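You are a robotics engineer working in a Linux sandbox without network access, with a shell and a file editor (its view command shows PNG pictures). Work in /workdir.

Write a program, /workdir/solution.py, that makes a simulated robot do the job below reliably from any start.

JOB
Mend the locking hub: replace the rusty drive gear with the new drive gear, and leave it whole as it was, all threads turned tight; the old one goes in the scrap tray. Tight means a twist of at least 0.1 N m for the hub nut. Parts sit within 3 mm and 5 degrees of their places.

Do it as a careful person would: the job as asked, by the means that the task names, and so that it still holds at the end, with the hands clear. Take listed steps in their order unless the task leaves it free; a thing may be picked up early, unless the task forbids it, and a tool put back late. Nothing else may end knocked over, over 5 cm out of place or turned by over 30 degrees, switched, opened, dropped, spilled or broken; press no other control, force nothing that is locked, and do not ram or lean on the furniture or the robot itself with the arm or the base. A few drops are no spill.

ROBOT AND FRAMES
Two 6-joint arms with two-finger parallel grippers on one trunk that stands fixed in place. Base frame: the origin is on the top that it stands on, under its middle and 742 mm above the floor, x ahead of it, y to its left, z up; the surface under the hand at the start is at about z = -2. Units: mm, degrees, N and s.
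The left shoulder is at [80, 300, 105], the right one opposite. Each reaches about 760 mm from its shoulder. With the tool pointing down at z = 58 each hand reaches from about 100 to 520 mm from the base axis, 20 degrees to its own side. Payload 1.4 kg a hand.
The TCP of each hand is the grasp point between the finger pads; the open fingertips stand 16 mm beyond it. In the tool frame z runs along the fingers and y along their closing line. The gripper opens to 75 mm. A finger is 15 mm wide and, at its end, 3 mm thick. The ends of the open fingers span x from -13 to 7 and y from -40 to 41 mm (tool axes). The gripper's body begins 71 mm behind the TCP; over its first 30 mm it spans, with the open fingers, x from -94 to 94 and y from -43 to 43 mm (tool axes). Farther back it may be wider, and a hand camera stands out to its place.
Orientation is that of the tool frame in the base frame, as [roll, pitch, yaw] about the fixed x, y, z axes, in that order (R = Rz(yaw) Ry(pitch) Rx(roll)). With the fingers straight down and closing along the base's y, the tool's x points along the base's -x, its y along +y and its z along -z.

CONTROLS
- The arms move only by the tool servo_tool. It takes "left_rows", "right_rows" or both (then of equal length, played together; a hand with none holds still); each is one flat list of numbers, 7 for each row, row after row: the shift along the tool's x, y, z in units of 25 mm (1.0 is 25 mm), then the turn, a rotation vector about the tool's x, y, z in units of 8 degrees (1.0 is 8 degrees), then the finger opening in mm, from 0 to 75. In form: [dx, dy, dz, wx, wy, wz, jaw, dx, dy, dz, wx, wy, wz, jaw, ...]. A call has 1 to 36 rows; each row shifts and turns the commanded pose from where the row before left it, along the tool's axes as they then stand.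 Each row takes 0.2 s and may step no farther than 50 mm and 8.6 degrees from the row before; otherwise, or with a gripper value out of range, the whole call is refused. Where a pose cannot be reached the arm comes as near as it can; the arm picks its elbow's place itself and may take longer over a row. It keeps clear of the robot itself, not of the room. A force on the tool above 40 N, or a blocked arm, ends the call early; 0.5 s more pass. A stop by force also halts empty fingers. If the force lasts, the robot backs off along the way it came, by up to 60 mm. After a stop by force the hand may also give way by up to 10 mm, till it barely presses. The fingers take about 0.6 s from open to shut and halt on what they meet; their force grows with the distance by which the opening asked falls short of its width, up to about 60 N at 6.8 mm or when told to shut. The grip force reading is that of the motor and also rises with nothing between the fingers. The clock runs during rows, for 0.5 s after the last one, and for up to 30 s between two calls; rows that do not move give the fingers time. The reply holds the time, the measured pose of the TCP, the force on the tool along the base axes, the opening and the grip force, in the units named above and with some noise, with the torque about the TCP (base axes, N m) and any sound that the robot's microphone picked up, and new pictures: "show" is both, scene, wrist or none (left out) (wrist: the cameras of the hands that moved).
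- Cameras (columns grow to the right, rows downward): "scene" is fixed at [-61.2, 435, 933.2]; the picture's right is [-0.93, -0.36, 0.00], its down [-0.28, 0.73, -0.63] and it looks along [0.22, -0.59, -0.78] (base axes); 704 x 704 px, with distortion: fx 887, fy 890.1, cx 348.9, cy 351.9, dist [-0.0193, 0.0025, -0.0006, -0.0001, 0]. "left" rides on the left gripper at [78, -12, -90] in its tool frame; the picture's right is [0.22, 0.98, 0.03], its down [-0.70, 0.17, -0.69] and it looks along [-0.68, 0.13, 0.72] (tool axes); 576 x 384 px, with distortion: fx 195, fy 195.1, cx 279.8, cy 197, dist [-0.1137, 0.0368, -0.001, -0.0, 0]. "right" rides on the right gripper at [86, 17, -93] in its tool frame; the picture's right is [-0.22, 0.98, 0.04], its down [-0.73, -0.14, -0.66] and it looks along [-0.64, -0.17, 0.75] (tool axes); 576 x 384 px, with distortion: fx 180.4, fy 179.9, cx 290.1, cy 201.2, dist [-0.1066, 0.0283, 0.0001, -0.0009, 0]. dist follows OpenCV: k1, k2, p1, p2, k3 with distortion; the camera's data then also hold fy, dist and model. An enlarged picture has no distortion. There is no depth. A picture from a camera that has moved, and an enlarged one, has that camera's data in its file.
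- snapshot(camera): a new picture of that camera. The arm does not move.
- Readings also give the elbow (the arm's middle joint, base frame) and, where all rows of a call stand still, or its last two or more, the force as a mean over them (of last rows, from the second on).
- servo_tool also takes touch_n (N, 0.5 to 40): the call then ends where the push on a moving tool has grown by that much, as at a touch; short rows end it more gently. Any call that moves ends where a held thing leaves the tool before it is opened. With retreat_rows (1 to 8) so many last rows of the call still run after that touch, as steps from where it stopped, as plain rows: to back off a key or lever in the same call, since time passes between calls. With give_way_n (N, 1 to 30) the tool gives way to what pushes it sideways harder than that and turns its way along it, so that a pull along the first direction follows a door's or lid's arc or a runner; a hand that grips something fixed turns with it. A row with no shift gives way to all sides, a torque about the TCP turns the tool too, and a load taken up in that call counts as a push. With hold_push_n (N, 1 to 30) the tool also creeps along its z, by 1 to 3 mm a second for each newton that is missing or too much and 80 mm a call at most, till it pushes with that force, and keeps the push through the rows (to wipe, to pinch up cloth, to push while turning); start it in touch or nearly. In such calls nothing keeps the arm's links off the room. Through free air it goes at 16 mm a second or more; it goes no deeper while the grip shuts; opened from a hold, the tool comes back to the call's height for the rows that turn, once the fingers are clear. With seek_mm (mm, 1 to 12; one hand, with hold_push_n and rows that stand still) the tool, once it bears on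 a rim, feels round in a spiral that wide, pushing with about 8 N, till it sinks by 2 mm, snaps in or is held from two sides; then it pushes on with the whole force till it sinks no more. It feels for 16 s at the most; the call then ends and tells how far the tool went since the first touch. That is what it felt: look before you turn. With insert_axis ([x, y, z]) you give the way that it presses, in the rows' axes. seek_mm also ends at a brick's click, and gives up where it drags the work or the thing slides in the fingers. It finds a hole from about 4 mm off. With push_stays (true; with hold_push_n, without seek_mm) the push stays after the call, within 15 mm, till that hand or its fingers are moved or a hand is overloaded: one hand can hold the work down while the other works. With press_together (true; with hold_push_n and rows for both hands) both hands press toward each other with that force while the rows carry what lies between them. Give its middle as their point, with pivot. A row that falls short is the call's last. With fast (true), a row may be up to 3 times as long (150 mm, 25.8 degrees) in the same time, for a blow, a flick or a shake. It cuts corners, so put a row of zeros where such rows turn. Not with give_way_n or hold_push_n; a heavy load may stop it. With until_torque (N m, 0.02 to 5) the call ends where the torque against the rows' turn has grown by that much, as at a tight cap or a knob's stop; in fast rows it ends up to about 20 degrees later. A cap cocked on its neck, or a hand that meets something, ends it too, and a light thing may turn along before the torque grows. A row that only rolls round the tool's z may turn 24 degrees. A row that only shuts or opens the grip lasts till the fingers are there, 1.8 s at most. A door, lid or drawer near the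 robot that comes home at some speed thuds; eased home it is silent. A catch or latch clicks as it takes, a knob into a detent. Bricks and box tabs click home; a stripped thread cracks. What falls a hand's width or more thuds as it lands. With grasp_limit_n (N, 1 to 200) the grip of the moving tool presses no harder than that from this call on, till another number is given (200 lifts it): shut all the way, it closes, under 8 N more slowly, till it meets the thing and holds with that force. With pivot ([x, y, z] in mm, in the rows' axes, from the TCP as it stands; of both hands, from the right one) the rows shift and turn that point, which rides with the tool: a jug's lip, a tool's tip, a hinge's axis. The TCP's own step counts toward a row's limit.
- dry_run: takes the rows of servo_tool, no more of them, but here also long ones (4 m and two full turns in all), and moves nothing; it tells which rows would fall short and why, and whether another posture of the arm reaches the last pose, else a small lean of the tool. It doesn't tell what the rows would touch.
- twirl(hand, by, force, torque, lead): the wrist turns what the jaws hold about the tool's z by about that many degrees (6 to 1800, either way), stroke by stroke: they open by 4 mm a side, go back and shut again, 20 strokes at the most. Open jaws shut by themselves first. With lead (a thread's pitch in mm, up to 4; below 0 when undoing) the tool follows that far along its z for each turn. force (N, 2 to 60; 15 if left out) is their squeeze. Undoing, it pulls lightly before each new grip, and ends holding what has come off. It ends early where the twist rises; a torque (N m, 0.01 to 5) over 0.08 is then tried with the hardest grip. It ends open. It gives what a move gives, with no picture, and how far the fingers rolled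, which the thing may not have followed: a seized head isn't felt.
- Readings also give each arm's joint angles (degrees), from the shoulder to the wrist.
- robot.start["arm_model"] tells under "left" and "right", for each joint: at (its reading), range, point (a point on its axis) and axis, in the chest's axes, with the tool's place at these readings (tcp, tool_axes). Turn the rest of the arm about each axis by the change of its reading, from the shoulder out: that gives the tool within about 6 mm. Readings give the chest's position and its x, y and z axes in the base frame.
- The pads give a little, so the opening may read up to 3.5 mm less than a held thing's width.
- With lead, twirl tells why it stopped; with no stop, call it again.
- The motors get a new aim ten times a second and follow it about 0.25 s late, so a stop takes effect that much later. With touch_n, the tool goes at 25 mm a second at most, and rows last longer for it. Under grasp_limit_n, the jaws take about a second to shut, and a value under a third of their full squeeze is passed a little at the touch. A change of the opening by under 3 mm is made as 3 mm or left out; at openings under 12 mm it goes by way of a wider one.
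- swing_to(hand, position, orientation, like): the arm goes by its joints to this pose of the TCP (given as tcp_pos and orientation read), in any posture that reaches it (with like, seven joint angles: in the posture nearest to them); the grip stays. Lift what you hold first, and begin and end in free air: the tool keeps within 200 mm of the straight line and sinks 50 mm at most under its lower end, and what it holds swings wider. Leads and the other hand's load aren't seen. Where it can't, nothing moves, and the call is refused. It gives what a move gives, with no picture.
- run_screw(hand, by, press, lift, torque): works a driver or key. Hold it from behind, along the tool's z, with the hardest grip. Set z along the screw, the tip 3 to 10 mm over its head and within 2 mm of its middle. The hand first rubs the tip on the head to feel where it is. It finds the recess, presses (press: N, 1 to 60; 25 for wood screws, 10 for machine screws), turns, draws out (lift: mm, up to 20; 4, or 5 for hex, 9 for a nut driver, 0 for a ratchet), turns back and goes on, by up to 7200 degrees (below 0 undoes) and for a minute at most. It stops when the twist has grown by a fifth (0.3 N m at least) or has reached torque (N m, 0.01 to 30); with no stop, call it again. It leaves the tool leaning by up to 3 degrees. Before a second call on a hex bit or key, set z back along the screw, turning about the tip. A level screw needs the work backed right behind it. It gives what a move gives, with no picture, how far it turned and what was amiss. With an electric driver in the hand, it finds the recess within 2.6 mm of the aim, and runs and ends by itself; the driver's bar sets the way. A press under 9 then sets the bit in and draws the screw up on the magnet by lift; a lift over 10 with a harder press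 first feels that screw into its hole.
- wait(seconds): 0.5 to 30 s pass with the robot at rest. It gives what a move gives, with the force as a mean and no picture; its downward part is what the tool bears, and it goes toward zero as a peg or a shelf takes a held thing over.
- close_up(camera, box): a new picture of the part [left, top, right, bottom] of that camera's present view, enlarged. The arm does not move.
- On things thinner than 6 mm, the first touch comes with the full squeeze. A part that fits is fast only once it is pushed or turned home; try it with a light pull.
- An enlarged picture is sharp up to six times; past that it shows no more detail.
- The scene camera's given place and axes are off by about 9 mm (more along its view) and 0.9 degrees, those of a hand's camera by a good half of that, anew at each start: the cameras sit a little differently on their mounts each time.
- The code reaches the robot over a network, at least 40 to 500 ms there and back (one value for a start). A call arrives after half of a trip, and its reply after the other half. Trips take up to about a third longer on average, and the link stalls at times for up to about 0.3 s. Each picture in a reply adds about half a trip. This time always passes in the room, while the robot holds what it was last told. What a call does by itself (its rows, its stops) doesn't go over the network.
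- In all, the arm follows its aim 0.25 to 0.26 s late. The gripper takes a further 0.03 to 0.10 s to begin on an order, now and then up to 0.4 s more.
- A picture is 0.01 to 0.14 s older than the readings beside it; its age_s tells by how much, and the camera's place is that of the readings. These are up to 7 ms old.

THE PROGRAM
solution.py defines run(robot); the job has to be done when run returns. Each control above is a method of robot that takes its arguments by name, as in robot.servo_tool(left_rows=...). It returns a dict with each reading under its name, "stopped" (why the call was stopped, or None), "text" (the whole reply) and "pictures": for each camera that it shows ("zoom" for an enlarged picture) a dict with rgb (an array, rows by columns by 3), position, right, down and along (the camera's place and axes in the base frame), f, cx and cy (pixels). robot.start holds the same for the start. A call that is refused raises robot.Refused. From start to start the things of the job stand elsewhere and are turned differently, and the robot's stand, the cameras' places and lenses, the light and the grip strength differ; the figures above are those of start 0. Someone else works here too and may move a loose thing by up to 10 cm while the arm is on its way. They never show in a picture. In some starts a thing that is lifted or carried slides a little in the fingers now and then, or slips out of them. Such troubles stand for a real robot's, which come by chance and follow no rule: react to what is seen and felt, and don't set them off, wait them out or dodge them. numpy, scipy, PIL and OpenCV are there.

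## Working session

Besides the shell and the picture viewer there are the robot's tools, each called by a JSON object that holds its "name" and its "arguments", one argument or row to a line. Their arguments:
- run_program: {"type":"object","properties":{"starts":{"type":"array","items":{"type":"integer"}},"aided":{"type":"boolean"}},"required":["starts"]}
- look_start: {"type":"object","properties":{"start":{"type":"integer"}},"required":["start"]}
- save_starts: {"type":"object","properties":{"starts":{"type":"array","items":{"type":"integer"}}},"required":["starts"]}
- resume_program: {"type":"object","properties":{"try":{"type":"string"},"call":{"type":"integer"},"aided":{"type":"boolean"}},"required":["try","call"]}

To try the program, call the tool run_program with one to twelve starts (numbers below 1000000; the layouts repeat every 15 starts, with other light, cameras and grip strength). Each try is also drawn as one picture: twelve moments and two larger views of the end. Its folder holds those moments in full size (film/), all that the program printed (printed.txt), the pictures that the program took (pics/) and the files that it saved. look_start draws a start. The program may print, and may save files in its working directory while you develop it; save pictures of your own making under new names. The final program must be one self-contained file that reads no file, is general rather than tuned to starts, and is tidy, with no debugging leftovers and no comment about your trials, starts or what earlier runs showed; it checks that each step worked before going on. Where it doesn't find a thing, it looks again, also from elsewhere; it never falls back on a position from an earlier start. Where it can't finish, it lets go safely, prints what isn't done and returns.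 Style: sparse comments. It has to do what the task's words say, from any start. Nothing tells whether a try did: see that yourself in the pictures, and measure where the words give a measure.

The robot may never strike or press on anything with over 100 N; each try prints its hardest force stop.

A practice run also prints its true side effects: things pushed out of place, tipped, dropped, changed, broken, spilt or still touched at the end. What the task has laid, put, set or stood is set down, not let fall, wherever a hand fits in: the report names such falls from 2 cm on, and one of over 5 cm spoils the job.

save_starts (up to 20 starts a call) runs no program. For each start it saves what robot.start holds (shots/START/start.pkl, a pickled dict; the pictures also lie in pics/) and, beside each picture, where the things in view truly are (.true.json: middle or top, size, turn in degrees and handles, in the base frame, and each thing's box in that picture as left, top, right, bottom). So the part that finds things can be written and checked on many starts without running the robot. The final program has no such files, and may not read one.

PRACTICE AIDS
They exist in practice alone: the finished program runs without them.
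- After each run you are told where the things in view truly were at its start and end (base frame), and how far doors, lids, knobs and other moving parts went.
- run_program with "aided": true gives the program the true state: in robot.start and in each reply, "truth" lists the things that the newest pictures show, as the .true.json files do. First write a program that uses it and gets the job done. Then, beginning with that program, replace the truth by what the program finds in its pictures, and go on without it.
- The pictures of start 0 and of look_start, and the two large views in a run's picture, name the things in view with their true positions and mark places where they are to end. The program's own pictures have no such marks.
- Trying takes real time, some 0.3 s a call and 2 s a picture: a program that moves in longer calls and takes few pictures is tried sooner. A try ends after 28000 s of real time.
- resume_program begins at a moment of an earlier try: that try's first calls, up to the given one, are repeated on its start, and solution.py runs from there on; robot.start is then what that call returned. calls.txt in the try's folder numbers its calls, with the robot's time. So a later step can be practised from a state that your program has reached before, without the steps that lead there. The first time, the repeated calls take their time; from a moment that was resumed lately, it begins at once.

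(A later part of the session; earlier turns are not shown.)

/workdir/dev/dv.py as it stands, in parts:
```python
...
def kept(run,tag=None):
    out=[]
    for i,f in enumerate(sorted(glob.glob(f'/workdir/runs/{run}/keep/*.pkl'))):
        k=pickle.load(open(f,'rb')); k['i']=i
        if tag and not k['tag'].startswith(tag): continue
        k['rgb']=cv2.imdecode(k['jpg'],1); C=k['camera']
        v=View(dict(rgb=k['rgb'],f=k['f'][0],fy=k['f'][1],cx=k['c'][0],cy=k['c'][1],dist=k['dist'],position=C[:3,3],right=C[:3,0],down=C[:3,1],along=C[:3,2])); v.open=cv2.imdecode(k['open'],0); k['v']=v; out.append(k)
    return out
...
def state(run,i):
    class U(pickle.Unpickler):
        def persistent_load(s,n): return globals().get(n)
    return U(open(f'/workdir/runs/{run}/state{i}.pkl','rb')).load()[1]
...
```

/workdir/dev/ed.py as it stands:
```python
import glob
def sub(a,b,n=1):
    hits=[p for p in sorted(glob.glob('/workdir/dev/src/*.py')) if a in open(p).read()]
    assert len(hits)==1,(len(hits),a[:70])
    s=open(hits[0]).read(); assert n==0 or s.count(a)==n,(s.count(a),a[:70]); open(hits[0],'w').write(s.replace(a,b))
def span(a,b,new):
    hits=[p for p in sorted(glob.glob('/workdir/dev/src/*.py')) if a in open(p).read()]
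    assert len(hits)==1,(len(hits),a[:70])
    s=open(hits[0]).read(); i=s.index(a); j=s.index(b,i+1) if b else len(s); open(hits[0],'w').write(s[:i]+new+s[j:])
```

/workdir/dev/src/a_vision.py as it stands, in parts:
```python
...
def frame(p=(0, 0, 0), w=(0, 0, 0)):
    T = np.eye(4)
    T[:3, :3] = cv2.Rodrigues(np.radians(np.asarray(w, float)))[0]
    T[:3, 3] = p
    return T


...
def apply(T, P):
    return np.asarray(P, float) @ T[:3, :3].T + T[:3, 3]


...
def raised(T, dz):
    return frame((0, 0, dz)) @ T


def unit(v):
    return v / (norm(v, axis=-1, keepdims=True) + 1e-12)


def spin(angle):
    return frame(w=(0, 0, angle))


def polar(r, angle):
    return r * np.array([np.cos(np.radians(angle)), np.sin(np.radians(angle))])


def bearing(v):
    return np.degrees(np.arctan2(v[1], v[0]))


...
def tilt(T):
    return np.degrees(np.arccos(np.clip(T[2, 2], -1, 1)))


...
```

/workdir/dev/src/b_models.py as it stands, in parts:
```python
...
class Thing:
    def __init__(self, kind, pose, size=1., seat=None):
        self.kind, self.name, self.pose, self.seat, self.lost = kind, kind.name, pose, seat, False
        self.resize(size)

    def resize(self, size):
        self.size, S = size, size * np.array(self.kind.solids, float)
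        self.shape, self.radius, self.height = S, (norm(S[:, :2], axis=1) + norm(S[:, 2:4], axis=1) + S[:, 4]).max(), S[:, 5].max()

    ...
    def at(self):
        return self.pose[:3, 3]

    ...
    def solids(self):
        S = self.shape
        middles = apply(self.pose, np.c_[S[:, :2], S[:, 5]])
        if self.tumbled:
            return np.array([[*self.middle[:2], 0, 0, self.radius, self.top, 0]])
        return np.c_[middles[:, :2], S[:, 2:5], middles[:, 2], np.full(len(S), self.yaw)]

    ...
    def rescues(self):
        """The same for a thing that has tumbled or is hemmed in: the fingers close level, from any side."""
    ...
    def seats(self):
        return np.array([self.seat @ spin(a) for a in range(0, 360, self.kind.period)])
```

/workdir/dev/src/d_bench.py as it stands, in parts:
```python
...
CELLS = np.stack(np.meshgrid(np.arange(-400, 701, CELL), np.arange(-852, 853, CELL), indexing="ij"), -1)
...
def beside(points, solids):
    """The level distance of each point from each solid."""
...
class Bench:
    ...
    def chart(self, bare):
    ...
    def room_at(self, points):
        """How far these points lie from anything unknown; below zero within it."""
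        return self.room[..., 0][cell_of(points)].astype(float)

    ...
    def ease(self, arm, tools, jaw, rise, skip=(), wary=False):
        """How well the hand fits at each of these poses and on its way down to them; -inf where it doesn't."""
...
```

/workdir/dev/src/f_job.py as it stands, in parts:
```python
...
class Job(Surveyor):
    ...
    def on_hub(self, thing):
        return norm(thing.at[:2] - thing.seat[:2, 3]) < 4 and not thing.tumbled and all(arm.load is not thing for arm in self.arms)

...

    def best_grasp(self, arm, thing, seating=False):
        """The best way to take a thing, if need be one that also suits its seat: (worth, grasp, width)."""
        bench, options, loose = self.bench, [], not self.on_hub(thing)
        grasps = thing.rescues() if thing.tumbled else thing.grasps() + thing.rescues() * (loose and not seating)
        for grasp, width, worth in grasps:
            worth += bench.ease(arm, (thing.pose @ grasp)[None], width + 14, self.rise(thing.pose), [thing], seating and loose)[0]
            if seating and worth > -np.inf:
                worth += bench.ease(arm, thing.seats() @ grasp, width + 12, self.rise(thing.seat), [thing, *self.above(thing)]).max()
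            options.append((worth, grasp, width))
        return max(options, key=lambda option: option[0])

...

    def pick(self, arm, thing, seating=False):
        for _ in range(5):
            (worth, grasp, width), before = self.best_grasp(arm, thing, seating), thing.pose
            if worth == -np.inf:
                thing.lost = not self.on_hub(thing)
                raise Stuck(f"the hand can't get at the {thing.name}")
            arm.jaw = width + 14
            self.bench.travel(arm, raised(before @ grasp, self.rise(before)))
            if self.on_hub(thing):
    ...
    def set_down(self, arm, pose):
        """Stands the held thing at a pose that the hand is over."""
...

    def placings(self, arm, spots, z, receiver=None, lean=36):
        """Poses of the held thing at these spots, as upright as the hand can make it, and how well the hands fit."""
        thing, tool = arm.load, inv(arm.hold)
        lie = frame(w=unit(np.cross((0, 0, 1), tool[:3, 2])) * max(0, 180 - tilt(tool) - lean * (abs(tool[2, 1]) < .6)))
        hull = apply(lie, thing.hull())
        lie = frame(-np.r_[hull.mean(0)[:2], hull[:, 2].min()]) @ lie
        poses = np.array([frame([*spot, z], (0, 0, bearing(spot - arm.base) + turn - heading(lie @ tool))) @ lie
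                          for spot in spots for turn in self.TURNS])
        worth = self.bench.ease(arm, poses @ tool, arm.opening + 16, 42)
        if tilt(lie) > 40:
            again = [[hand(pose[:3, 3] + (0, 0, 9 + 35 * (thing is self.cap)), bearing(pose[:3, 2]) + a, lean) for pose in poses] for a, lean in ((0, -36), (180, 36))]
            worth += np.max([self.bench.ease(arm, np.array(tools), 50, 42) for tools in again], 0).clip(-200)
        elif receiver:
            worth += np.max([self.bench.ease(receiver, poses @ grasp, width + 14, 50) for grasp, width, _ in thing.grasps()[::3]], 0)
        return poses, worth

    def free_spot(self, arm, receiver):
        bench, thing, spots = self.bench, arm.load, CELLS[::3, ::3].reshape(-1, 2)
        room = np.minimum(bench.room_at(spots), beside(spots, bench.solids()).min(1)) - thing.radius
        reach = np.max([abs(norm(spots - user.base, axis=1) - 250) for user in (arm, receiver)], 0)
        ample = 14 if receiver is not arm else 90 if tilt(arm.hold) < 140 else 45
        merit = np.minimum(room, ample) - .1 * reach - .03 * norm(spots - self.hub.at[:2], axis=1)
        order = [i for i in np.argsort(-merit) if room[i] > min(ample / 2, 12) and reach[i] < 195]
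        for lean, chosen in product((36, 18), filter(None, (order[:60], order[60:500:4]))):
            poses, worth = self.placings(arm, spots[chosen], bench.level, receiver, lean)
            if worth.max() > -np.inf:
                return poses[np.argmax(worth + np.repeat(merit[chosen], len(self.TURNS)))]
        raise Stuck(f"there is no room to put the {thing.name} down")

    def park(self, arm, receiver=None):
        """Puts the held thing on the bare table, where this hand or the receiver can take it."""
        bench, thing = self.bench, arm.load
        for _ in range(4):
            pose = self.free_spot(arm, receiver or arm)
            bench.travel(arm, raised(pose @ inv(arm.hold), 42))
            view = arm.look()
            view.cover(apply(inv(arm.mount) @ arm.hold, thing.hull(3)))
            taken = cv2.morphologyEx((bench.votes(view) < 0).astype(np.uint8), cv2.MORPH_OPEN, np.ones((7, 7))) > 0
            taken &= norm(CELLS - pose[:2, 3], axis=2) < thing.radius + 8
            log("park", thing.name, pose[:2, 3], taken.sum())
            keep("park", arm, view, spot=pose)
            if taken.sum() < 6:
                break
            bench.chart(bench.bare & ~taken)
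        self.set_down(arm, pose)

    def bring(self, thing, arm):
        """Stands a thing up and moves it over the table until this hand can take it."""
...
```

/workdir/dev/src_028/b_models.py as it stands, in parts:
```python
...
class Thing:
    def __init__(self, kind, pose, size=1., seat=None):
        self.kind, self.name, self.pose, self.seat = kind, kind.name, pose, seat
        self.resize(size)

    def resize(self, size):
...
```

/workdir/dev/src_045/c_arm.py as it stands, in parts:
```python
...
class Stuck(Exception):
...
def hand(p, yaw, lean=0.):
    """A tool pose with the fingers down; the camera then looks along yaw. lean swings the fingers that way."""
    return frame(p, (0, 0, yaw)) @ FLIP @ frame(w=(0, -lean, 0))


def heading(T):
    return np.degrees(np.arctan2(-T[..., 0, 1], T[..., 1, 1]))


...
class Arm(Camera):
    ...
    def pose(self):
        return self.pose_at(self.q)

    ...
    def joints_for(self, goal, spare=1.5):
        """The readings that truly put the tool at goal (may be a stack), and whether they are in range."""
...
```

{"name": "run_program", "arguments": {
  "starts": [124,116,122,108],
  "aided": true
}}

```text
start 124: the program ran to its end; ended at 1923 s after 1150 calls; force stops 0; side effects: none; picture: runs/046_start124/film.png
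truly, at the start (base frame, mm): new drive gear middle [145.0, 40.0, 7.0], turned -103.0 degrees; hub cap middle [153.0, -127.0, 92.0], turned -95.0 degrees; hub nut middle [184.0, -130.0, 118.0], turned -153.0 degrees; hub nut middle [128.0, -90.0, 116.0], turned 78.0 degrees; hub nut middle [121.0, -159.0, 115.0], turned -95.0 degrees; scrap top [117.0, -516.0, 0.0], turned -86.0 degrees; leaflet middle [435.0, -210.0, 136.0], turned -93.0 degrees; brake cleaner can middle [557.0, 425.0, 96.0], turned -106.0 degrees; brake cleaner can cap middle [557.0, 425.0, 189.0], turned -106.0 degrees; scrap tray middle [117.0, -516.0, 10.0], turned -86.0 degrees; washer rest middle [273.0, 19.0, 10.0], turned -118.0 degrees; wheel studs box middle [429.0, -666.0, 21.0], turned -86.0 degrees; oxygen sensor box middle [791.0, 308.0, 25.0], turned 13.0 degrees
truly, at the end (base frame, mm): bronze washer middle [144.0, -126.0, 58.0], turned -95.0 degrees; new drive gear middle [145.0, 40.0, 7.0], turned -103.0 degrees; return spring middle [144.0, -126.0, 91.0], turned -95.0 degrees; hub cap middle [354.0, -491.0, 33.0], turned -35.0 degrees; hub nut middle [116.0, -234.0, 6.0], turned -162.0 degrees; hub nut middle [263.0, -322.0, 2.0], turned -78.0 degrees; hub nut middle [253.0, -499.0, 2.0], turned 163.0 degrees; rusty drive gear middle [144.0, -126.0, 71.0], turned -65.0 degrees; scrap top [117.0, -516.0, 0.0], turned -86.0 degrees; scrap tray middle [117.0, -516.0, 10.0], turned -86.0 degrees; leaflet middle [435.0, -210.0, 136.0], turned -93.0 degrees; brake cleaner can cap middle [557.0, 425.0, 189.0], turned -106.0 degrees; brake cleaner can middle [557.0, 425.0, 96.0], turned -106.0 degrees; wheel studs box middle [429.0, -666.0, 21.0], turned -86.0 degrees; washer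 rest middle [273.0, 19.0, 10.0], turned -118.0 degrees
taking the spring out g, arm)
    ~~~~~~~~~~^^^^^^^^^^^^
  File "solution.py", line 1665, in bring
    raise Stuck(f"the {thing.name} can't be brought within reach")
<run_path>.Stuck: the cap can't be brought within reach

start 116: the program ran to its end; ended at 1033 s after 511 calls; force stops 0; side effects: none; picture: runs/046_start116/film.png
truly, at the start (base frame, mm): new drive gear middle [234.0, 269.0, 4.0], turned -85.0 degrees; hub cap middle [199.0, 136.0, 77.0], turned -99.0 degrees; hub nut middle [226.0, 132.0, 98.0], turned -142.0 degrees; hub nut middle [179.0, 170.0, 97.0], turned -99.0 degrees; hub nut middle [170.0, 111.0, 99.0], turned 58.0 degrees; scrap top [135.0, -133.0, -2.0], turned -110.0 degrees; washer rest middle [322.0, 268.0, 6.0], turned -73.0 degrees; wheel studs box middle [484.0, -395.0, 18.0], turned -66.0 degrees; leaflet middle [469.0, 136.0, 128.0], turned -101.0 degrees; headlamp bulb box middle [667.0, -396.0, 51.0], turned 118.0 degrees; scrap tray middle [135.0, -133.0, 9.0], turned -110.0 degrees; brake cleaner can middle [692.0, 583.0, 100.0], turned -131.0 degrees; brake cleaner can cap middle [692.0, 583.0, 200.0], turned -131.0 degrees
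truly, at the end (base frame, mm): new drive gear middle [234.0, 269.0, 4.0], turned -85.0 degrees; hub cap middle [199.0, 137.0, 77.0], turned -99.0 degrees; hub nut middle [301.0, 381.0, -1.0], turned -131.0 degrees; hub nut middle [264.0, 441.0, -1.0], turned -176.0 degrees; hub nut middle [262.0, 485.0, -1.0], turned -43.0 degrees; scrap top [135.0, -133.0, -2.0], turned -110.0 degrees; washer rest middle [322.0, 268.0, 6.0], turned -73.0 degrees; leaflet middle [469.0, 136.0, 128.0], turned -101.0 degrees; wheel studs box middle [484.0, -395.0, 18.0], turned -66.0 degrees; scrap tray middle [135.0, -133.0, 9.0], turned -110.0 degrees

start 122: the program ran to its end; ended at 2204 s after 1279 calls; force stops 0; side effects: lh rest was pushed out of place; picture: runs/046_start122/film.png
truly, at the start (base frame, mm): new drive gear middle [160.0, 332.0, 6.0], turned -132.0 degrees; hub cap middle [207.0, 119.0, 87.0], turned -94.0 degrees; hub nut middle [237.0, 117.0, 111.0], turned 12.0 degrees; hub nut middle [182.0, 154.0, 110.0], turned 168.0 degrees; hub nut middle [177.0, 88.0, 110.0], turned 126.0 degrees; scrap top [167.0, -122.0, -1.0], turned -132.0 degrees; washer rest middle [323.0, 320.0, 8.0], turned -101.0 degrees; leaflet middle [479.0, 114.0, 138.0], turned -94.0 degrees; wheel studs box middle [575.0, -390.0, 21.0], turned -93.0 degrees; scrap tray middle [167.0, -122.0, 9.0], turned -132.0 degrees; headlamp bulb box middle [757.0, -342.0, 46.0], turned 135.0 degrees; headlamp bulb box middle [755.0, -497.0, 46.0], turned 144.0 degrees
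truly, at the end (base frame, mm): bronze washer middle [199.0, 120.0, 54.0], turned -94.0 degrees; new drive gear middle [147.0, 335.0, 6.0], turned -117.0 degrees; return spring middle [199.0, 120.0, 86.0], turned -94.0 degrees; hub cap middle [341.0, 591.0, 22.0], turned -47.0 degrees; hub nut middle [261.0, 428.0, 1.0], turned -59.0 degrees; hub nut middle [213.0, 487.0, 1.0], turned 19.0 degrees; hub nut middle [157.0, 522.0, 1.0], turned 96.0 degrees; rusty drive gear middle [199.0, 120.0, 67.0], turned -64.0 degrees; scrap top [167.0, -122.0, -1.0], turned -132.0 degrees; washer rest middle [339.0, 200.0, 12.0], turned 147.0 degrees; scrap tray middle [167.0, -122.0, 9.0], turned -132.0 degrees; leaflet middle [480.0, 114.0, 138.0], turned -94.0 degrees; wheel studs box middle [575.0, -390.0, 21.0], turned -93.0 degrees
taking the spring out g, arm)
    ~~~~~~~~~~^^^^^^^^^^^^
  File "solution.py", line 1665, in bring
    raise Stuck(f"the {thing.name} can't be brought within reach")
<run_path>.Stuck: the cap can't be brought within reach

start 108: the program ran to its end; ended at 1360 s after 813 calls; force stops 0; side effects: none; picture: runs/046_start108/film.png
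truly, at the start (base frame, mm): new drive gear middle [-31.0, 105.0, 8.0], turned -101.0 degrees; hub cap middle [173.0, -36.0, 92.0], turned -80.0 degrees; hub nut middle [204.0, -31.0, 117.0], turned 115.0 degrees; hub nut middle [139.0, -7.0, 117.0], turned 3.0 degrees; hub nut middle [151.0, -75.0, 116.0], turned 11.0 degrees; scrap top [267.0, -374.0, 0.0], turned -35.0 degrees; scrap tray middle [267.0, -374.0, 10.0], turned -35.0 degrees; washer rest middle [237.0, 207.0, 10.0], turned -111.0 degrees; brake cleaner can middle [455.0, 524.0, 95.0], turned -26.0 degrees; brake cleaner can cap middle [455.0, 524.0, 188.0], turned -26.0 degrees; leaflet middle [471.0, 7.0, 127.0], turned -76.0 degrees; wheel studs box middle [656.0, -433.0, 21.0], turned -66.0 degrees
truly, at the end (base frame, mm): new drive gear middle [314.0, -4.0, 8.0], turned -52.0 degrees; hub cap middle [174.0, -36.0, 92.0], turned -80.0 degrees; hub nut middle [276.0, -205.0, 2.0], turned 150.0 degrees; hub nut middle [243.0, -156.0, 2.0], turned -174.0 degrees; scrap top [269.0, -376.0, 0.0], turned -37.0 degrees; brake cleaner can cap middle [455.0, 524.0, 188.0], turned -26.0 degrees; washer rest middle [237.0, 207.0, 10.0], turned -111.0 degrees; brake cleaner can middle [455.0, 524.0, 95.0], turned -26.0 degrees; leaflet middle [483.0, 13.0, 127.0], turned -72.0 degrees; scrap tray middle [269.0, -376.0, 11.0], turned -37.0 degrees
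```

```bash
cd /workdir/runs; for s in 124 122; do echo == $s; sed -n '/=== step 6/,$p' 046_start$s/log.txt | grep -E "^(discern cap|picked|DROP|TROUBLE|park cap|lowered|FETCHED)|thud" | sed -E 's/\[ *[-0-9. ]+\] (\[ *[-0-9. ]+\] [0-9])/\1/; s/ +/ /g; s/ p=.* j=/ j=/' | cut -c1-130 | head -64; done
```

```text
== 124
picked cap 12.6 12.84
FETCHED cap
 #390 se r 10 t=818 j=18.7 g=0.0 !! heard: thud
DROP cap [ 253. -372. 207.] hub [ 142.65 -125.83 2.62] ('T', [456.0, -559.0, 24.0], 81.0, 90)
discern cap right 0.54 [ 450.72 -554.25 34.06] 89.82 ('T', [456.0, -559.0, 24.0], 81.0, 90)
picked cap 20.4 21.4
park cap [ 336.54 -532.88] 0
lowered -2.87
discern cap right 0.58 [ 344.34 -528.4 37.24] 0.78 ('T', [350.0, -519.0, 33.0], -2.0, 0)
picked cap 12.6 12.84
park cap [ 344. -504.] 0
lowered -0.38
picked cap 12.6 12.84
park cap [ 344. -504.] 0
lowered -0.42
picked cap 12.6 12.84
park cap [ 344. -504.] 0
lowered -0.34
picked cap 12.6 12.84
park cap [ 344. -504.] 0
lowered -0.55
picked cap 12.6 12.84
park cap [ 344. -504.] 0
lowered -0.72
TROUBLE Stuck("the cap can't be brought within reach") [('fetch', 1668), ('bring', 1665)]
picked cap 12.6 12.84
park cap [ 344. -504.] 0
lowered -0.56
picked cap 12.6 12.84
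park cap [ 344. -504.] 0
lowered -0.46
picked cap 12.6 12.84
park cap [ 344. -504.] 0
lowered -0.15
picked cap 12.6 12.84
park cap [ 344. -504.] 0
lowered -0.63
picked cap 12.6 12.84
park cap [ 344. -504.] 0
lowered -0.63
picked cap 12.6 12.84
park cap [ 344. -504.] 0
lowered -0.38
TROUBLE Stuck("the cap can't be brought within reach") [('fetch', 1668), ('bring', 1665)]
picked cap 12.6 12.84
park cap [ 344. -504.] 0
lowered -0.62
picked cap 12.6 12.84
park cap [ 344. -504.] 0
lowered -0.89
picked cap 12.6 12.84
park cap [ 344. -504.] 0
lowered -0.88
picked cap 12.6 12.84
park cap [ 344. -504.] 0
lowered -0.51
picked cap 12.6 12.84
park cap [ 344. -504.] 0
lowered -0.52
picked cap 12.6 12.84
park cap [ 344. -504.] 0
lowered -0.44
TROUBLE Stuck("the cap can't be brought within reach") [('fetch', 1668), ('bring', 1665)]
picked cap 12.6 12.84
== 122
picked cap 12.2 12.4
FETCHED cap
 #325 se l 25 t=665 j=18.2 g=0.1 !! heard: thud
DROP cap [271. 243. 172.] hub [210.11 118.87 0.01] ('T', [204.0, 344.0, 34.0], 58.0, 64)
discern cap left 0.21 [234.76 215.01 109.3 ] 85.91 ('T', [204.0, 344.0, 34.0], 58.0, 64)
discern cap left 0.23 [484.88 268.51 25.4 ] 91.56 ('T', [204.0, 344.0, 34.0], 58.0, 64)
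discern cap left 0.26 [475.65 -93.32 42.25] 153.04 ('T', [204.0, 344.0, 34.0], 58.0, 64)
discern cap left 0.51 [220.1 336.92 40.63] 64.26 ('T', [204.0, 344.0, 34.0], 58.0, 64)
picked cap 19.6 20.67
park cap [310.57 608.08] 0
lowered 5.57
discern cap left 0.61 [305.95 612.41 38.91] 1.81 ('T', [300.0, 615.0, 30.0], -31.0, 0)
picked cap 12.2 12.4
FETCHED cap
 #374 se l 20 t=767 j=18.2 g=0.1 !! heard: thud
DROP cap [255. 348. 169.] hub [210.11 118.87 0.01] ('T', [210.0, 338.0, 22.0], -104.0, 90)
discern cap left 0.25 [461.23 -97.87 36.78] 150.9 ('T', [210.0, 338.0, 22.0], -104.0, 90)
discern cap left 0.2 [218.58 189.41 88.5 ] 89.03 ('T', [210.0, 338.0, 22.0], -104.0, 90)
discern cap left 0.22 [474.73 274.75 27.09] 91.04 ('T', [210.0, 338.0, 22.0], -104.0, 90)
discern cap left 0.28 [461.04 -99.22 38.26] 150.52 ('T', [210.0, 338.0, 22.0], -104.0, 90)
discern cap left 0.48 [219.87 333.98 28.41] 90.58 ('T', [210.0, 338.0, 22.0], -104.0, 90)
picked cap 19.6 20.67
park cap [329.82 562.27] 0
lowered 2.41
discern cap left 0.63 [375.15 601.91 34.31] 89.26 ('T', [359.0, 603.0, 22.0], -55.0, 90)
picked cap 19.6 20.67
park cap [326.46 559.18] 0
lowered 2.2
discern cap left 0.56 [365.11 591.7 32.88] 88.87 ('T', [346.0, 593.0, 22.0], -45.0, 90)
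picked cap 19.6 20.67
park cap [326.49 559.22] 0
lowered 2.47
discern cap left 0.54 [353.64 586.41 35.18] 88.74 ('T', [337.0, 586.0, 22.0], -47.0, 90)
picked cap 19.6 20.67
park cap [326.59 559.27] 0
lowered 1.51
discern cap left 0.62 [350.89 581.46 34.61] 88.71 ('T', [334.0, 581.0, 22.0], -43.0, 90)
picked cap 19.6 20.67
park cap [326.5 559.19] 0
lowered 1.56
discern cap left 0.54 [360.92 589.64 33.74] 88.84 ('T', [342.0, 591.0, 22.0], -45.0, 90)
picked cap 19.6 20.67
park cap [326.57 559.25] 0
lowered 1.22
discern cap left 0.23 [176.08 136.59 60.05] 88.9 ('T', [335.0, 582.0, 22.0], -44.0, 90)
discern cap left 0.57 [353.75 581.07 32.56] 88.43 ('T', [335.0, 582.0, 22.0], -44.0, 90)
TROUBLE Stuck("the cap can't be brought within reach") [('fetch', 1668), ('bring', 1665)]
picked cap 19.6 20.67
park cap [326.47 559.16] 0
lowered 1.5
discern cap left 0.56 [359.62 587.89 33.37] 88.77 ('T', [341.0, 589.0, 22.0], -45.0, 90)
picked cap 19.6 20.67
park cap [326.53 559.24] 0
lowered 2.59
discern cap left 0.56 [355.15 586.63 34.82] 88.58 ('T', [338.0, 586.0, 22.0], -46.0, 90)
picked cap 19.6 20.67
park cap [326.5 559.22] 0
lowered 1.52
discern cap left 0.52 [359.16 588.35 33.12] 88.48 ('T', [340.0, 589.0, 22.0], -45.0, 90)
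picked cap 19.6 20.67
park cap [326.43 559.21] 0
lowered 2.11
discern cap left 0.59 [363.94 595.96 33.87] 88.94 ('T', [345.0, 596.0, 22.0], -46.0, 90)
picked cap 19.6 20.67
```

```bash
cd /workdir/dev; cat > c12.py <<'E'
from dv import *
run='046_start122'; j=state(run,101); arm=j.arm; t=j.cap; b=j.bench
K=[k for k in kept(run,'dis cap') if k['share']>.45]
print([(k['i'],k['fit'][:3,3].round()) for k in K[:6]])
for k in K[2:5]:
    t.pose=k['fit']; t.lost=False
    print('axis',bearing(t.pose[:3,2]),'out',bearing(t.at[:2]-arm.base),norm(t.at[:2]-arm.base))
    rows={}
    for g,w,m in t.rescues():
        T=t.pose@g; e=b.ease(arm,T[None],w+14,42,[t])[0]; q,f=arm.joints_for(T[None],3); f2=arm.joints_for(raised(T,42)[None],.5)[1]
        r=rows.setdefault(int(tilt(g)//9*9),[0,0,0,0,-np.inf]); r[0]+=1; r[1]+=int(f[0]); r[2]+=int(f[0]&f2[0]); r[3]+=int(e>-np.inf); r[4]=max(r[4],round(m+e) if e>-np.inf else e)
    print(sorted(rows.items()))
    w,g,wd=j.best_grasp(arm,t); print('best',w,tilt(g))
    arm.load,arm.hold=t,inv(g); arm.opening=20; p=j.free_spot(arm,arm); print('place',p[:3,3],tilt(p),bearing(p[:3,2]),bearing(p[:2,3]-arm.base),norm(p[:2,3]-arm.base)); arm.load=None
im=np.clip(b.room[...,0].astype(float)*1.5+60,0,255).astype(np.uint8); im[np.array([beside(r,b.solids()).min(-1)<0 for r in CELLS])]=255
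cv2.imwrite('t.png',cv2.resize(im[::-1,::-1],None,fx=2,fy=2))
E
python3 c12.py
```

```text
[(75, array([251., 342.,  25.])), (82, array([306., 613.,   4.])), (92, array([186., 343.,  29.])), (101, array([346., 582.,  34.])), (110, array([340., 567.,  32.])), (119, array([328., 563.,  34.]))]
axis -15.022643793568282 out 18.940420290103958 133.04128521367437
[(45, [8, 7, 6, 0, -inf]), (54, [8, 7, 6, 0, -inf]), (63, [12, 9, 7, 1, -298]), (72, [12, 7, 6, 2, -252]), (81, [12, 6, 6, 4, -213]), (90, [12, 6, 4, 4, -174]), (99, [12, 6, 2, 2, -182]), (108, [10, 4, 0, 0, -inf]), (117, [8, 1, 0, 0, -inf])]
best -174.32717313373104 98.42123856236266
place [329.89 562.28  21.24] 45.57876143759126 44.20200324497415 44.20200324497415 376.3377813102532
axis 34.837554638759094 out 44.56889977891531 401.7559636518754
[(54, [8, 4, 4, 4, -268]), (63, [8, 4, 4, 4, -248]), (72, [12, 6, 6, 6, -227]), (81, [12, 6, 5, 5, -207]), (90, [12, 2, 0, 0, -inf]), (99, [12, 0, 0, 0, -inf]), (108, [12, 0, 0, 0, -inf]), (117, [8, 0, 0, 0, -inf]), (126, [8, 0, 0, 0, -inf])]
best -206.74468463037016 81.73519832549165
place [326.52 559.    26.75] 62.264801674445444 44.202003244974144 44.20200324497415 371.62871351842614
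axis 44.99295416035669 out 43.617416844338706 386.9910046339109
[(54, [8, 4, 4, 4, -266]), (63, [8, 4, 4, 4, -245]), (72, [12, 6, 6, 6, -225]), (81, [12, 6, 6, 6, -204]), (90, [12, 3, 0, 0, -inf]), (99, [12, 0, 0, 0, -inf]), (108, [12, 0, 0, 0, -inf]), (117, [8, 0, 0, 0, -inf]), (126, [8, 0, 0, 0, -inf])]
best -204.08711386918577 82.133550833087
place [326.58 559.06  26.66] 61.86644916685055 44.20200324497414 44.202003244974144 371.7184611656121
```

View /workdir/dev/t.png

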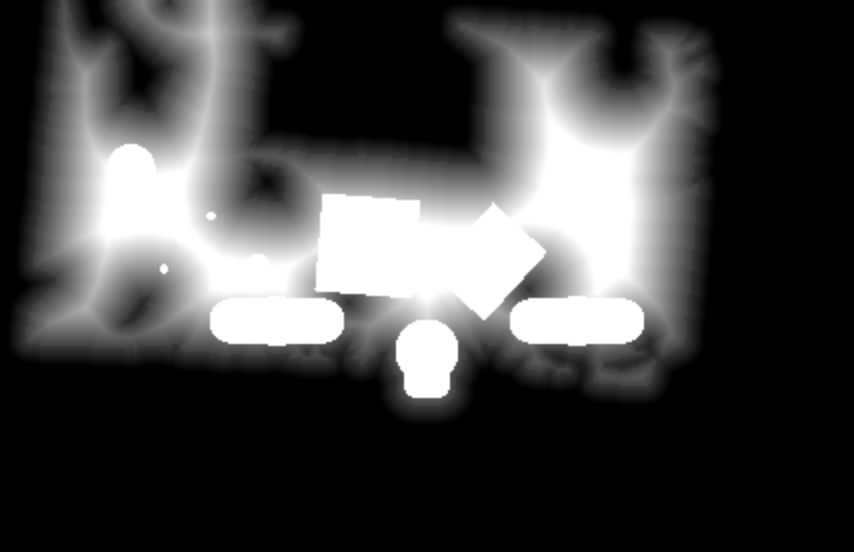

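```bash
cd /workdir/dev; cat > e47.py <<'E'
from ed import *
span('''    def best_grasp(self, arm, thing, seating=False):''','''    def pick(''','''    def seatable(self, thing):
        """The grasps of an upright thing that also suit its seat, the best first."""
        stack = [self.new, self.old, self.spring, self.cap, *self.nuts]
        rise, above, grasps = self.rise(thing.seat), stack[stack.index(thing):], []
        for grasp, width, merit in thing.grasps():
            merit += self.bench.ease(self.arm, thing.seats() @ grasp, width + 12, rise, above).max()
            grasps += [(grasp, width, merit)] if merit > -np.inf else []
        return sorted(grasps, key=lambda option: -option[2])

    def best_grasp(self, arm, thing, seating=False):
        """The best way to take a thing, if need be one that also suits its seat: (worth, grasp, width)."""
        loose, rise, options = not self.on_hub(thing), self.rise(thing.pose), [(-np.inf, None, 0)]
        grasps = [] if thing.tumbled else self.seatable(thing) if seating else thing.grasps()
        for grasp, width, merit in grasps + (thing.rescues() if loose and not seating else []):
            merit += self.bench.ease(arm, (thing.pose @ grasp)[None], width + 14, rise, [thing], seating and loose)[0]
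            options.append((merit, grasp, width))
        return max(options, key=lambda option: option[0])

''')
span('''    def placings(self''','''    def park(self''','''    def placings(self, arm, spots, z, receiver=None, lean=36):
        """Poses of the held thing at these spots, and how well the hand and the next grasp fit there.

        A thing that this grasp can't stand up is laid on its side for a better one.
        """
        bench, thing, tool = self.bench, arm.load, inv(arm.hold)
        slant = max(0, 180 - tilt(tool) - lean * (abs(tool[2, 1]) < .6))
        lie = frame(w=unit(np.cross((0, 0, 1), tool[:3, 2])) * (slant if slant < 40 else max(slant, 90)))
        hull = apply(lie, thing.hull())
        lie = frame(-np.r_[hull.mean(0)[:2], hull[:, 2].min()]) @ lie
        poses = np.array([frame([*spot, z], (0, 0, bearing(spot - arm.base) + turn - heading(lie @ tool))) @ lie
                          for spot in spots for turn in self.TURNS])
        onward = [0]
        if slant >= 40:
            high = (0, 0, 44 if thing is self.cap else 9)
            onward = [bench.ease(arm, np.array([hand(pose[:3, 3] + high, bearing(pose[:3, 2]) + 180 * (swing > 0), swing)
                                                for pose in poses]), 50, 42) - 4 * (36 - abs(swing)) for swing in (-36, -22, 22, 36)]
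        elif receiver:
            seatable = self.seatable(thing)[:18] if receiver is arm is self.arm and thing is not self.old else []
            onward = [bench.ease(receiver, poses @ grasp, width + 14, 50, wary=bool(seatable))
                      for grasp, width, _ in seatable or thing.grasps()[::3]]
        return poses, bench.ease(arm, poses @ tool, arm.opening + 16, 42) + np.max(onward, 0).clip(-300)

    def free_spot(self, arm, receiver):
        bench, thing, spots = self.bench, arm.load, CELLS[::3, ::3].reshape(-1, 2)
        room = np.minimum(bench.room_at(spots), beside(spots, bench.solids()).min(1)) - thing.radius
        reach = np.max([abs(norm(spots - user.base, axis=1) - 250) for user in (arm, receiver)], 0)
        ample = 14 if receiver is not arm else 90 if tilt(arm.hold) < 140 else 45
        merit = np.minimum(room, ample) - .1 * reach - .03 * norm(spots - self.hub.at[:2], axis=1)
        merit -= 25 * sum(norm(spots - used, axis=1) < 40 for used in thing.stops)
        order = [i for i in np.argsort(-merit) if room[i] > min(ample / 2, 12) and reach[i] < 195]
        top, pose = -np.inf, None
        for lean, chosen in product((36, 18), filter(None, (order[:60], order[60::len(order) // 120 + 1]))):
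            poses, worth = self.placings(arm, spots[chosen], bench.level, receiver, lean)
            total = worth + np.repeat(merit[chosen], len(self.TURNS))
            if total.max() > top:
                top, pose = total.max(), poses[np.argmax(total)]
            if worth.max() > -150:
                break
        if pose is None:
            raise Stuck(f"there is no room to put the {thing.name} down")
        return pose

''')
sub('''        self.kind, self.name, self.pose, self.seat, self.lost = kind, kind.name, pose, seat, False
''','''        self.kind, self.name, self.pose, self.seat = kind, kind.name, pose, seat
        self.lost, self.stops = False, []
''')
sub('''            bench.chart(bench.bare & ~taken)
        self.set_down(arm, pose)
''','''            bench.chart(bench.bare & ~taken)
        thing.stops.append(pose[:2, 3])
        self.set_down(arm, pose)
''')
E
python3 e47.py; echo "Thing.stops=[]" >> dv.py; cat >> c12.py <<'E'
run='046_start124'; j=state(run,100); arm=j.arm; t=j.cap; b=j.bench
k=[k for k in kept(run,'cap') if abs(k['fit'][2,3])<15][-1]; t.pose=k['fit']; t.lost=False
print('seatable',[(heading(g).round(),round(180-tilt(g)),w,round(m)) for g,w,m in j.seatable(t)])
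print([(b.ease(arm,(t.pose@g)[None],w+14,42,[t],False),b.ease(arm,(t.pose@g)[None],w+14,42,[t],True)) for g,w,m in j.seatable(t)])
w,g,wd=j.best_grasp(arm,t); arm.load,arm.hold=t,inv(g); arm.opening=12; t0=time.time(); p=j.free_spot(arm,arm); arm.load=None; t.pose=p; print(p[:3,3],time.time()-t0,j.best_grasp(arm,t,True)[0])
E
python3 c12.py | grep -v "^\[(\(45\|54\)"
```

```text
[(75, array([251., 342.,  25.])), (82, array([306., 613.,   4.])), (92, array([186., 343.,  29.])), (101, array([346., 582.,  34.])), (110, array([340., 567.,  32.])), (119, array([328., 563.,  34.]))]
axis -15.022643793568282 out 18.940420290103958 133.04128521367437
best -174.32717313373104 98.42123856236266
place [331.83 600.72  30.16] 89.99999999990901 -63.79799675502585 47.908595434370376 405.38127228896894
axis 34.837554638759094 out 44.56889977891531 401.7559636518754
best -206.74468463037016 81.73519832549165
place [331.83 600.72  30.35] 89.99999999990908 -63.79799675502587 47.908595434370376 405.38127228896894
axis 44.99295416035669 out 43.617416844338706 386.9910046339109
best -204.08711386918577 82.133550833087
place [331.83 600.72  30.37] 89.99999999990915 -63.797996755025835 47.908595434370376 405.38127228896894
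seatable [(np.float64(90.0), 20, np.float64(12.842786238677418), -2), (np.float64(90.0), 25, np.float64(12.842786238677418), -9)]
[(array([-inf]), array([-inf])), (array([-inf]), array([-inf]))]
[ 296.   -600.      1.55] 0.37653470039367676 31.42528737691022
```

```bash
cd /workdir/dev; cat > c13.py <<'E'
from dv import *
rng=np.random.default_rng(int(sys.argv[1]))
runs=[r for r in sorted(os.listdir('../runs')) if r[:3] in('039','043') and os.path.exists(f'../runs/{r}/state8.pkl')][int(sys.argv[1])%2::2]
for run in runs:
    j=state(run,8); b=j.bench; b.chart(b.bare); out=[]
    for t,tl in ((j.cap,90),(j.cap,90),(j.cap,90),(j.cap,0),(j.nuts[0],102),(j.nuts[0],180),(j.spring,90),(j.spring,0),(j.new,90)):
        home=t.pose; t.stops=[]
        while True:
            p=j.arm.base+polar(rng.uniform(130,420),rng.uniform(-100,100))
            if b.room_at(p)>t.radius*.7 and beside(p,b.solids([t])).min()>t.radius*.7: break
        pose=frame([*p,0],(0,0,rng.uniform(0,360)))@frame(w=(0,tl,0))@frame((0,0,-t.height/2))@spin(180 if tl==90 and t is j.cap else rng.uniform(0,360))
        t.pose=raised(pose,b.level-apply(pose,t.hull())[:,2].min()); s=''
        for n in range(7):
            if not t.tumbled and j.best_grasp(j.arm,t,True)[0]>-np.inf: break
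            c=max(j.arms,key=lambda o:j.best_grasp(o,t)[0]+40*(o is j.arm)); w,g,wd=j.best_grasp(c,t)
            if g is None: s+=f'NOGRASP{p.round()}'; break
            c.load,c.hold,c.opening=t,inv(g),wd
            try: q=j.free_spot(c,c if tilt(c.hold)<140 else j.arm)
            except Stuck: s+='NOROOM'; c.load=None; break
            c.load=None; t.stops.append(q[:2,3]); s+=f'{tilt(q):.0f},'
            t.pose=q if tilt(q)>=40 else frame([*q[:2,3],b.level],(0,0,bearing(q[:2,0])))
        else: s+='LOOP'
        out.append(f'{t.name[:3]}{tl}:{s}'); t.pose=home
    print(run[4:],' '.join(out),flush=True)
E
(python3 c13.py 0 > o0.txt 2>&1 & python3 c13.py 1 > o1.txt 2>&1; wait); cat o0.txt o1.txt
```

```text
start105 cap90:36, cap90:27,0, cap90:90,27, cap0:0, nut102:30, nut180:108,90,18, spr90:18, spr0:0, new90:27,
start111 cap90:90,18, cap90:90,18, cap90:18, cap0: nut102:102,30, nut180:117,90,18, spr90:18,0, spr0: new90:90,18,
start116 cap90:36, cap90:27, cap90:36, cap0:0, nut102:101,29, nut180:108,36, spr90:90,18, spr0: new90:18,
start122 cap90:90,27, cap90:36, cap90:36, cap0: nut102:39, nut180:108,36, spr90:90,18, spr0:0, new90:90,18,
start130 cap90:18, cap90:90,18, cap90:18, cap0:0, nut102:90,18, nut180:108,36, spr90:90,18, spr0: new90:27,
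start124 cap90:90,18, cap90:18,0,0, cap90:90,18, cap0:0, nut102:NOGRASP[ 140. -590.] nut180:108,36, spr90:18, spr0: new90:18,
start127 cap90:36, cap90:18, cap90:18, cap0:0, nut102:39, nut180:108,36, spr90:18, spr0: new90:90,18,
start131 cap90:18, cap90:36, cap90:18, cap0: nut102:30, nut180:108,36, spr90:90,18, spr0: new90:27,
start133 cap90:27, cap90:18, cap90:18, cap0:0, nut102:90,18, nut180:108,90,27, spr90:27, spr0:0, new90:18,0,
start108 cap90:18, cap90:18, cap90:18, cap0:0, nut102:90,18, nut180:108,36, spr90:27, spr0: new90:18,
start114 cap90:18, cap90:18, cap90:18, cap0: nut102:101,29,0, nut180:108,36, spr90:36, spr0:0, new90:90,18,
start121 cap90:90,18, cap90:27, cap90:18, cap0: nut102:90,18, nut180:108,36, spr90:27, spr0: new90:18,
start123 cap90:36, cap90:18, cap90:18, cap0: nut102:102,30, nut180:108,90,18, spr90:NOGRASP[ 164. -385.] spr0:0, new90:90,18,
start121 cap90:27, cap90:18, cap90:36, cap0: nut102:90,18, nut180:117,90,18, spr90:18, spr0: new90:36,
start126 cap90:27, cap90:90,18, cap90:18, cap0: nut102:30, nut180:108,90,18, spr90:18, spr0:0, new90:18,
start129 cap90:90,18, cap90:36, cap90:18, cap0: nut102:30, nut180:108,36, spr90:90,18, spr0: new90:27,
start132 cap90:18, cap90:18, cap90:18, cap0: nut102:30, nut180:108,90,18, spr90:18, spr0: new90:90,18,
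```

```bash
cd /workdir/dev; ./mk None 99; rm -rf src_047; cp -r src src_047
```

```text
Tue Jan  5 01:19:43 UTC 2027
```

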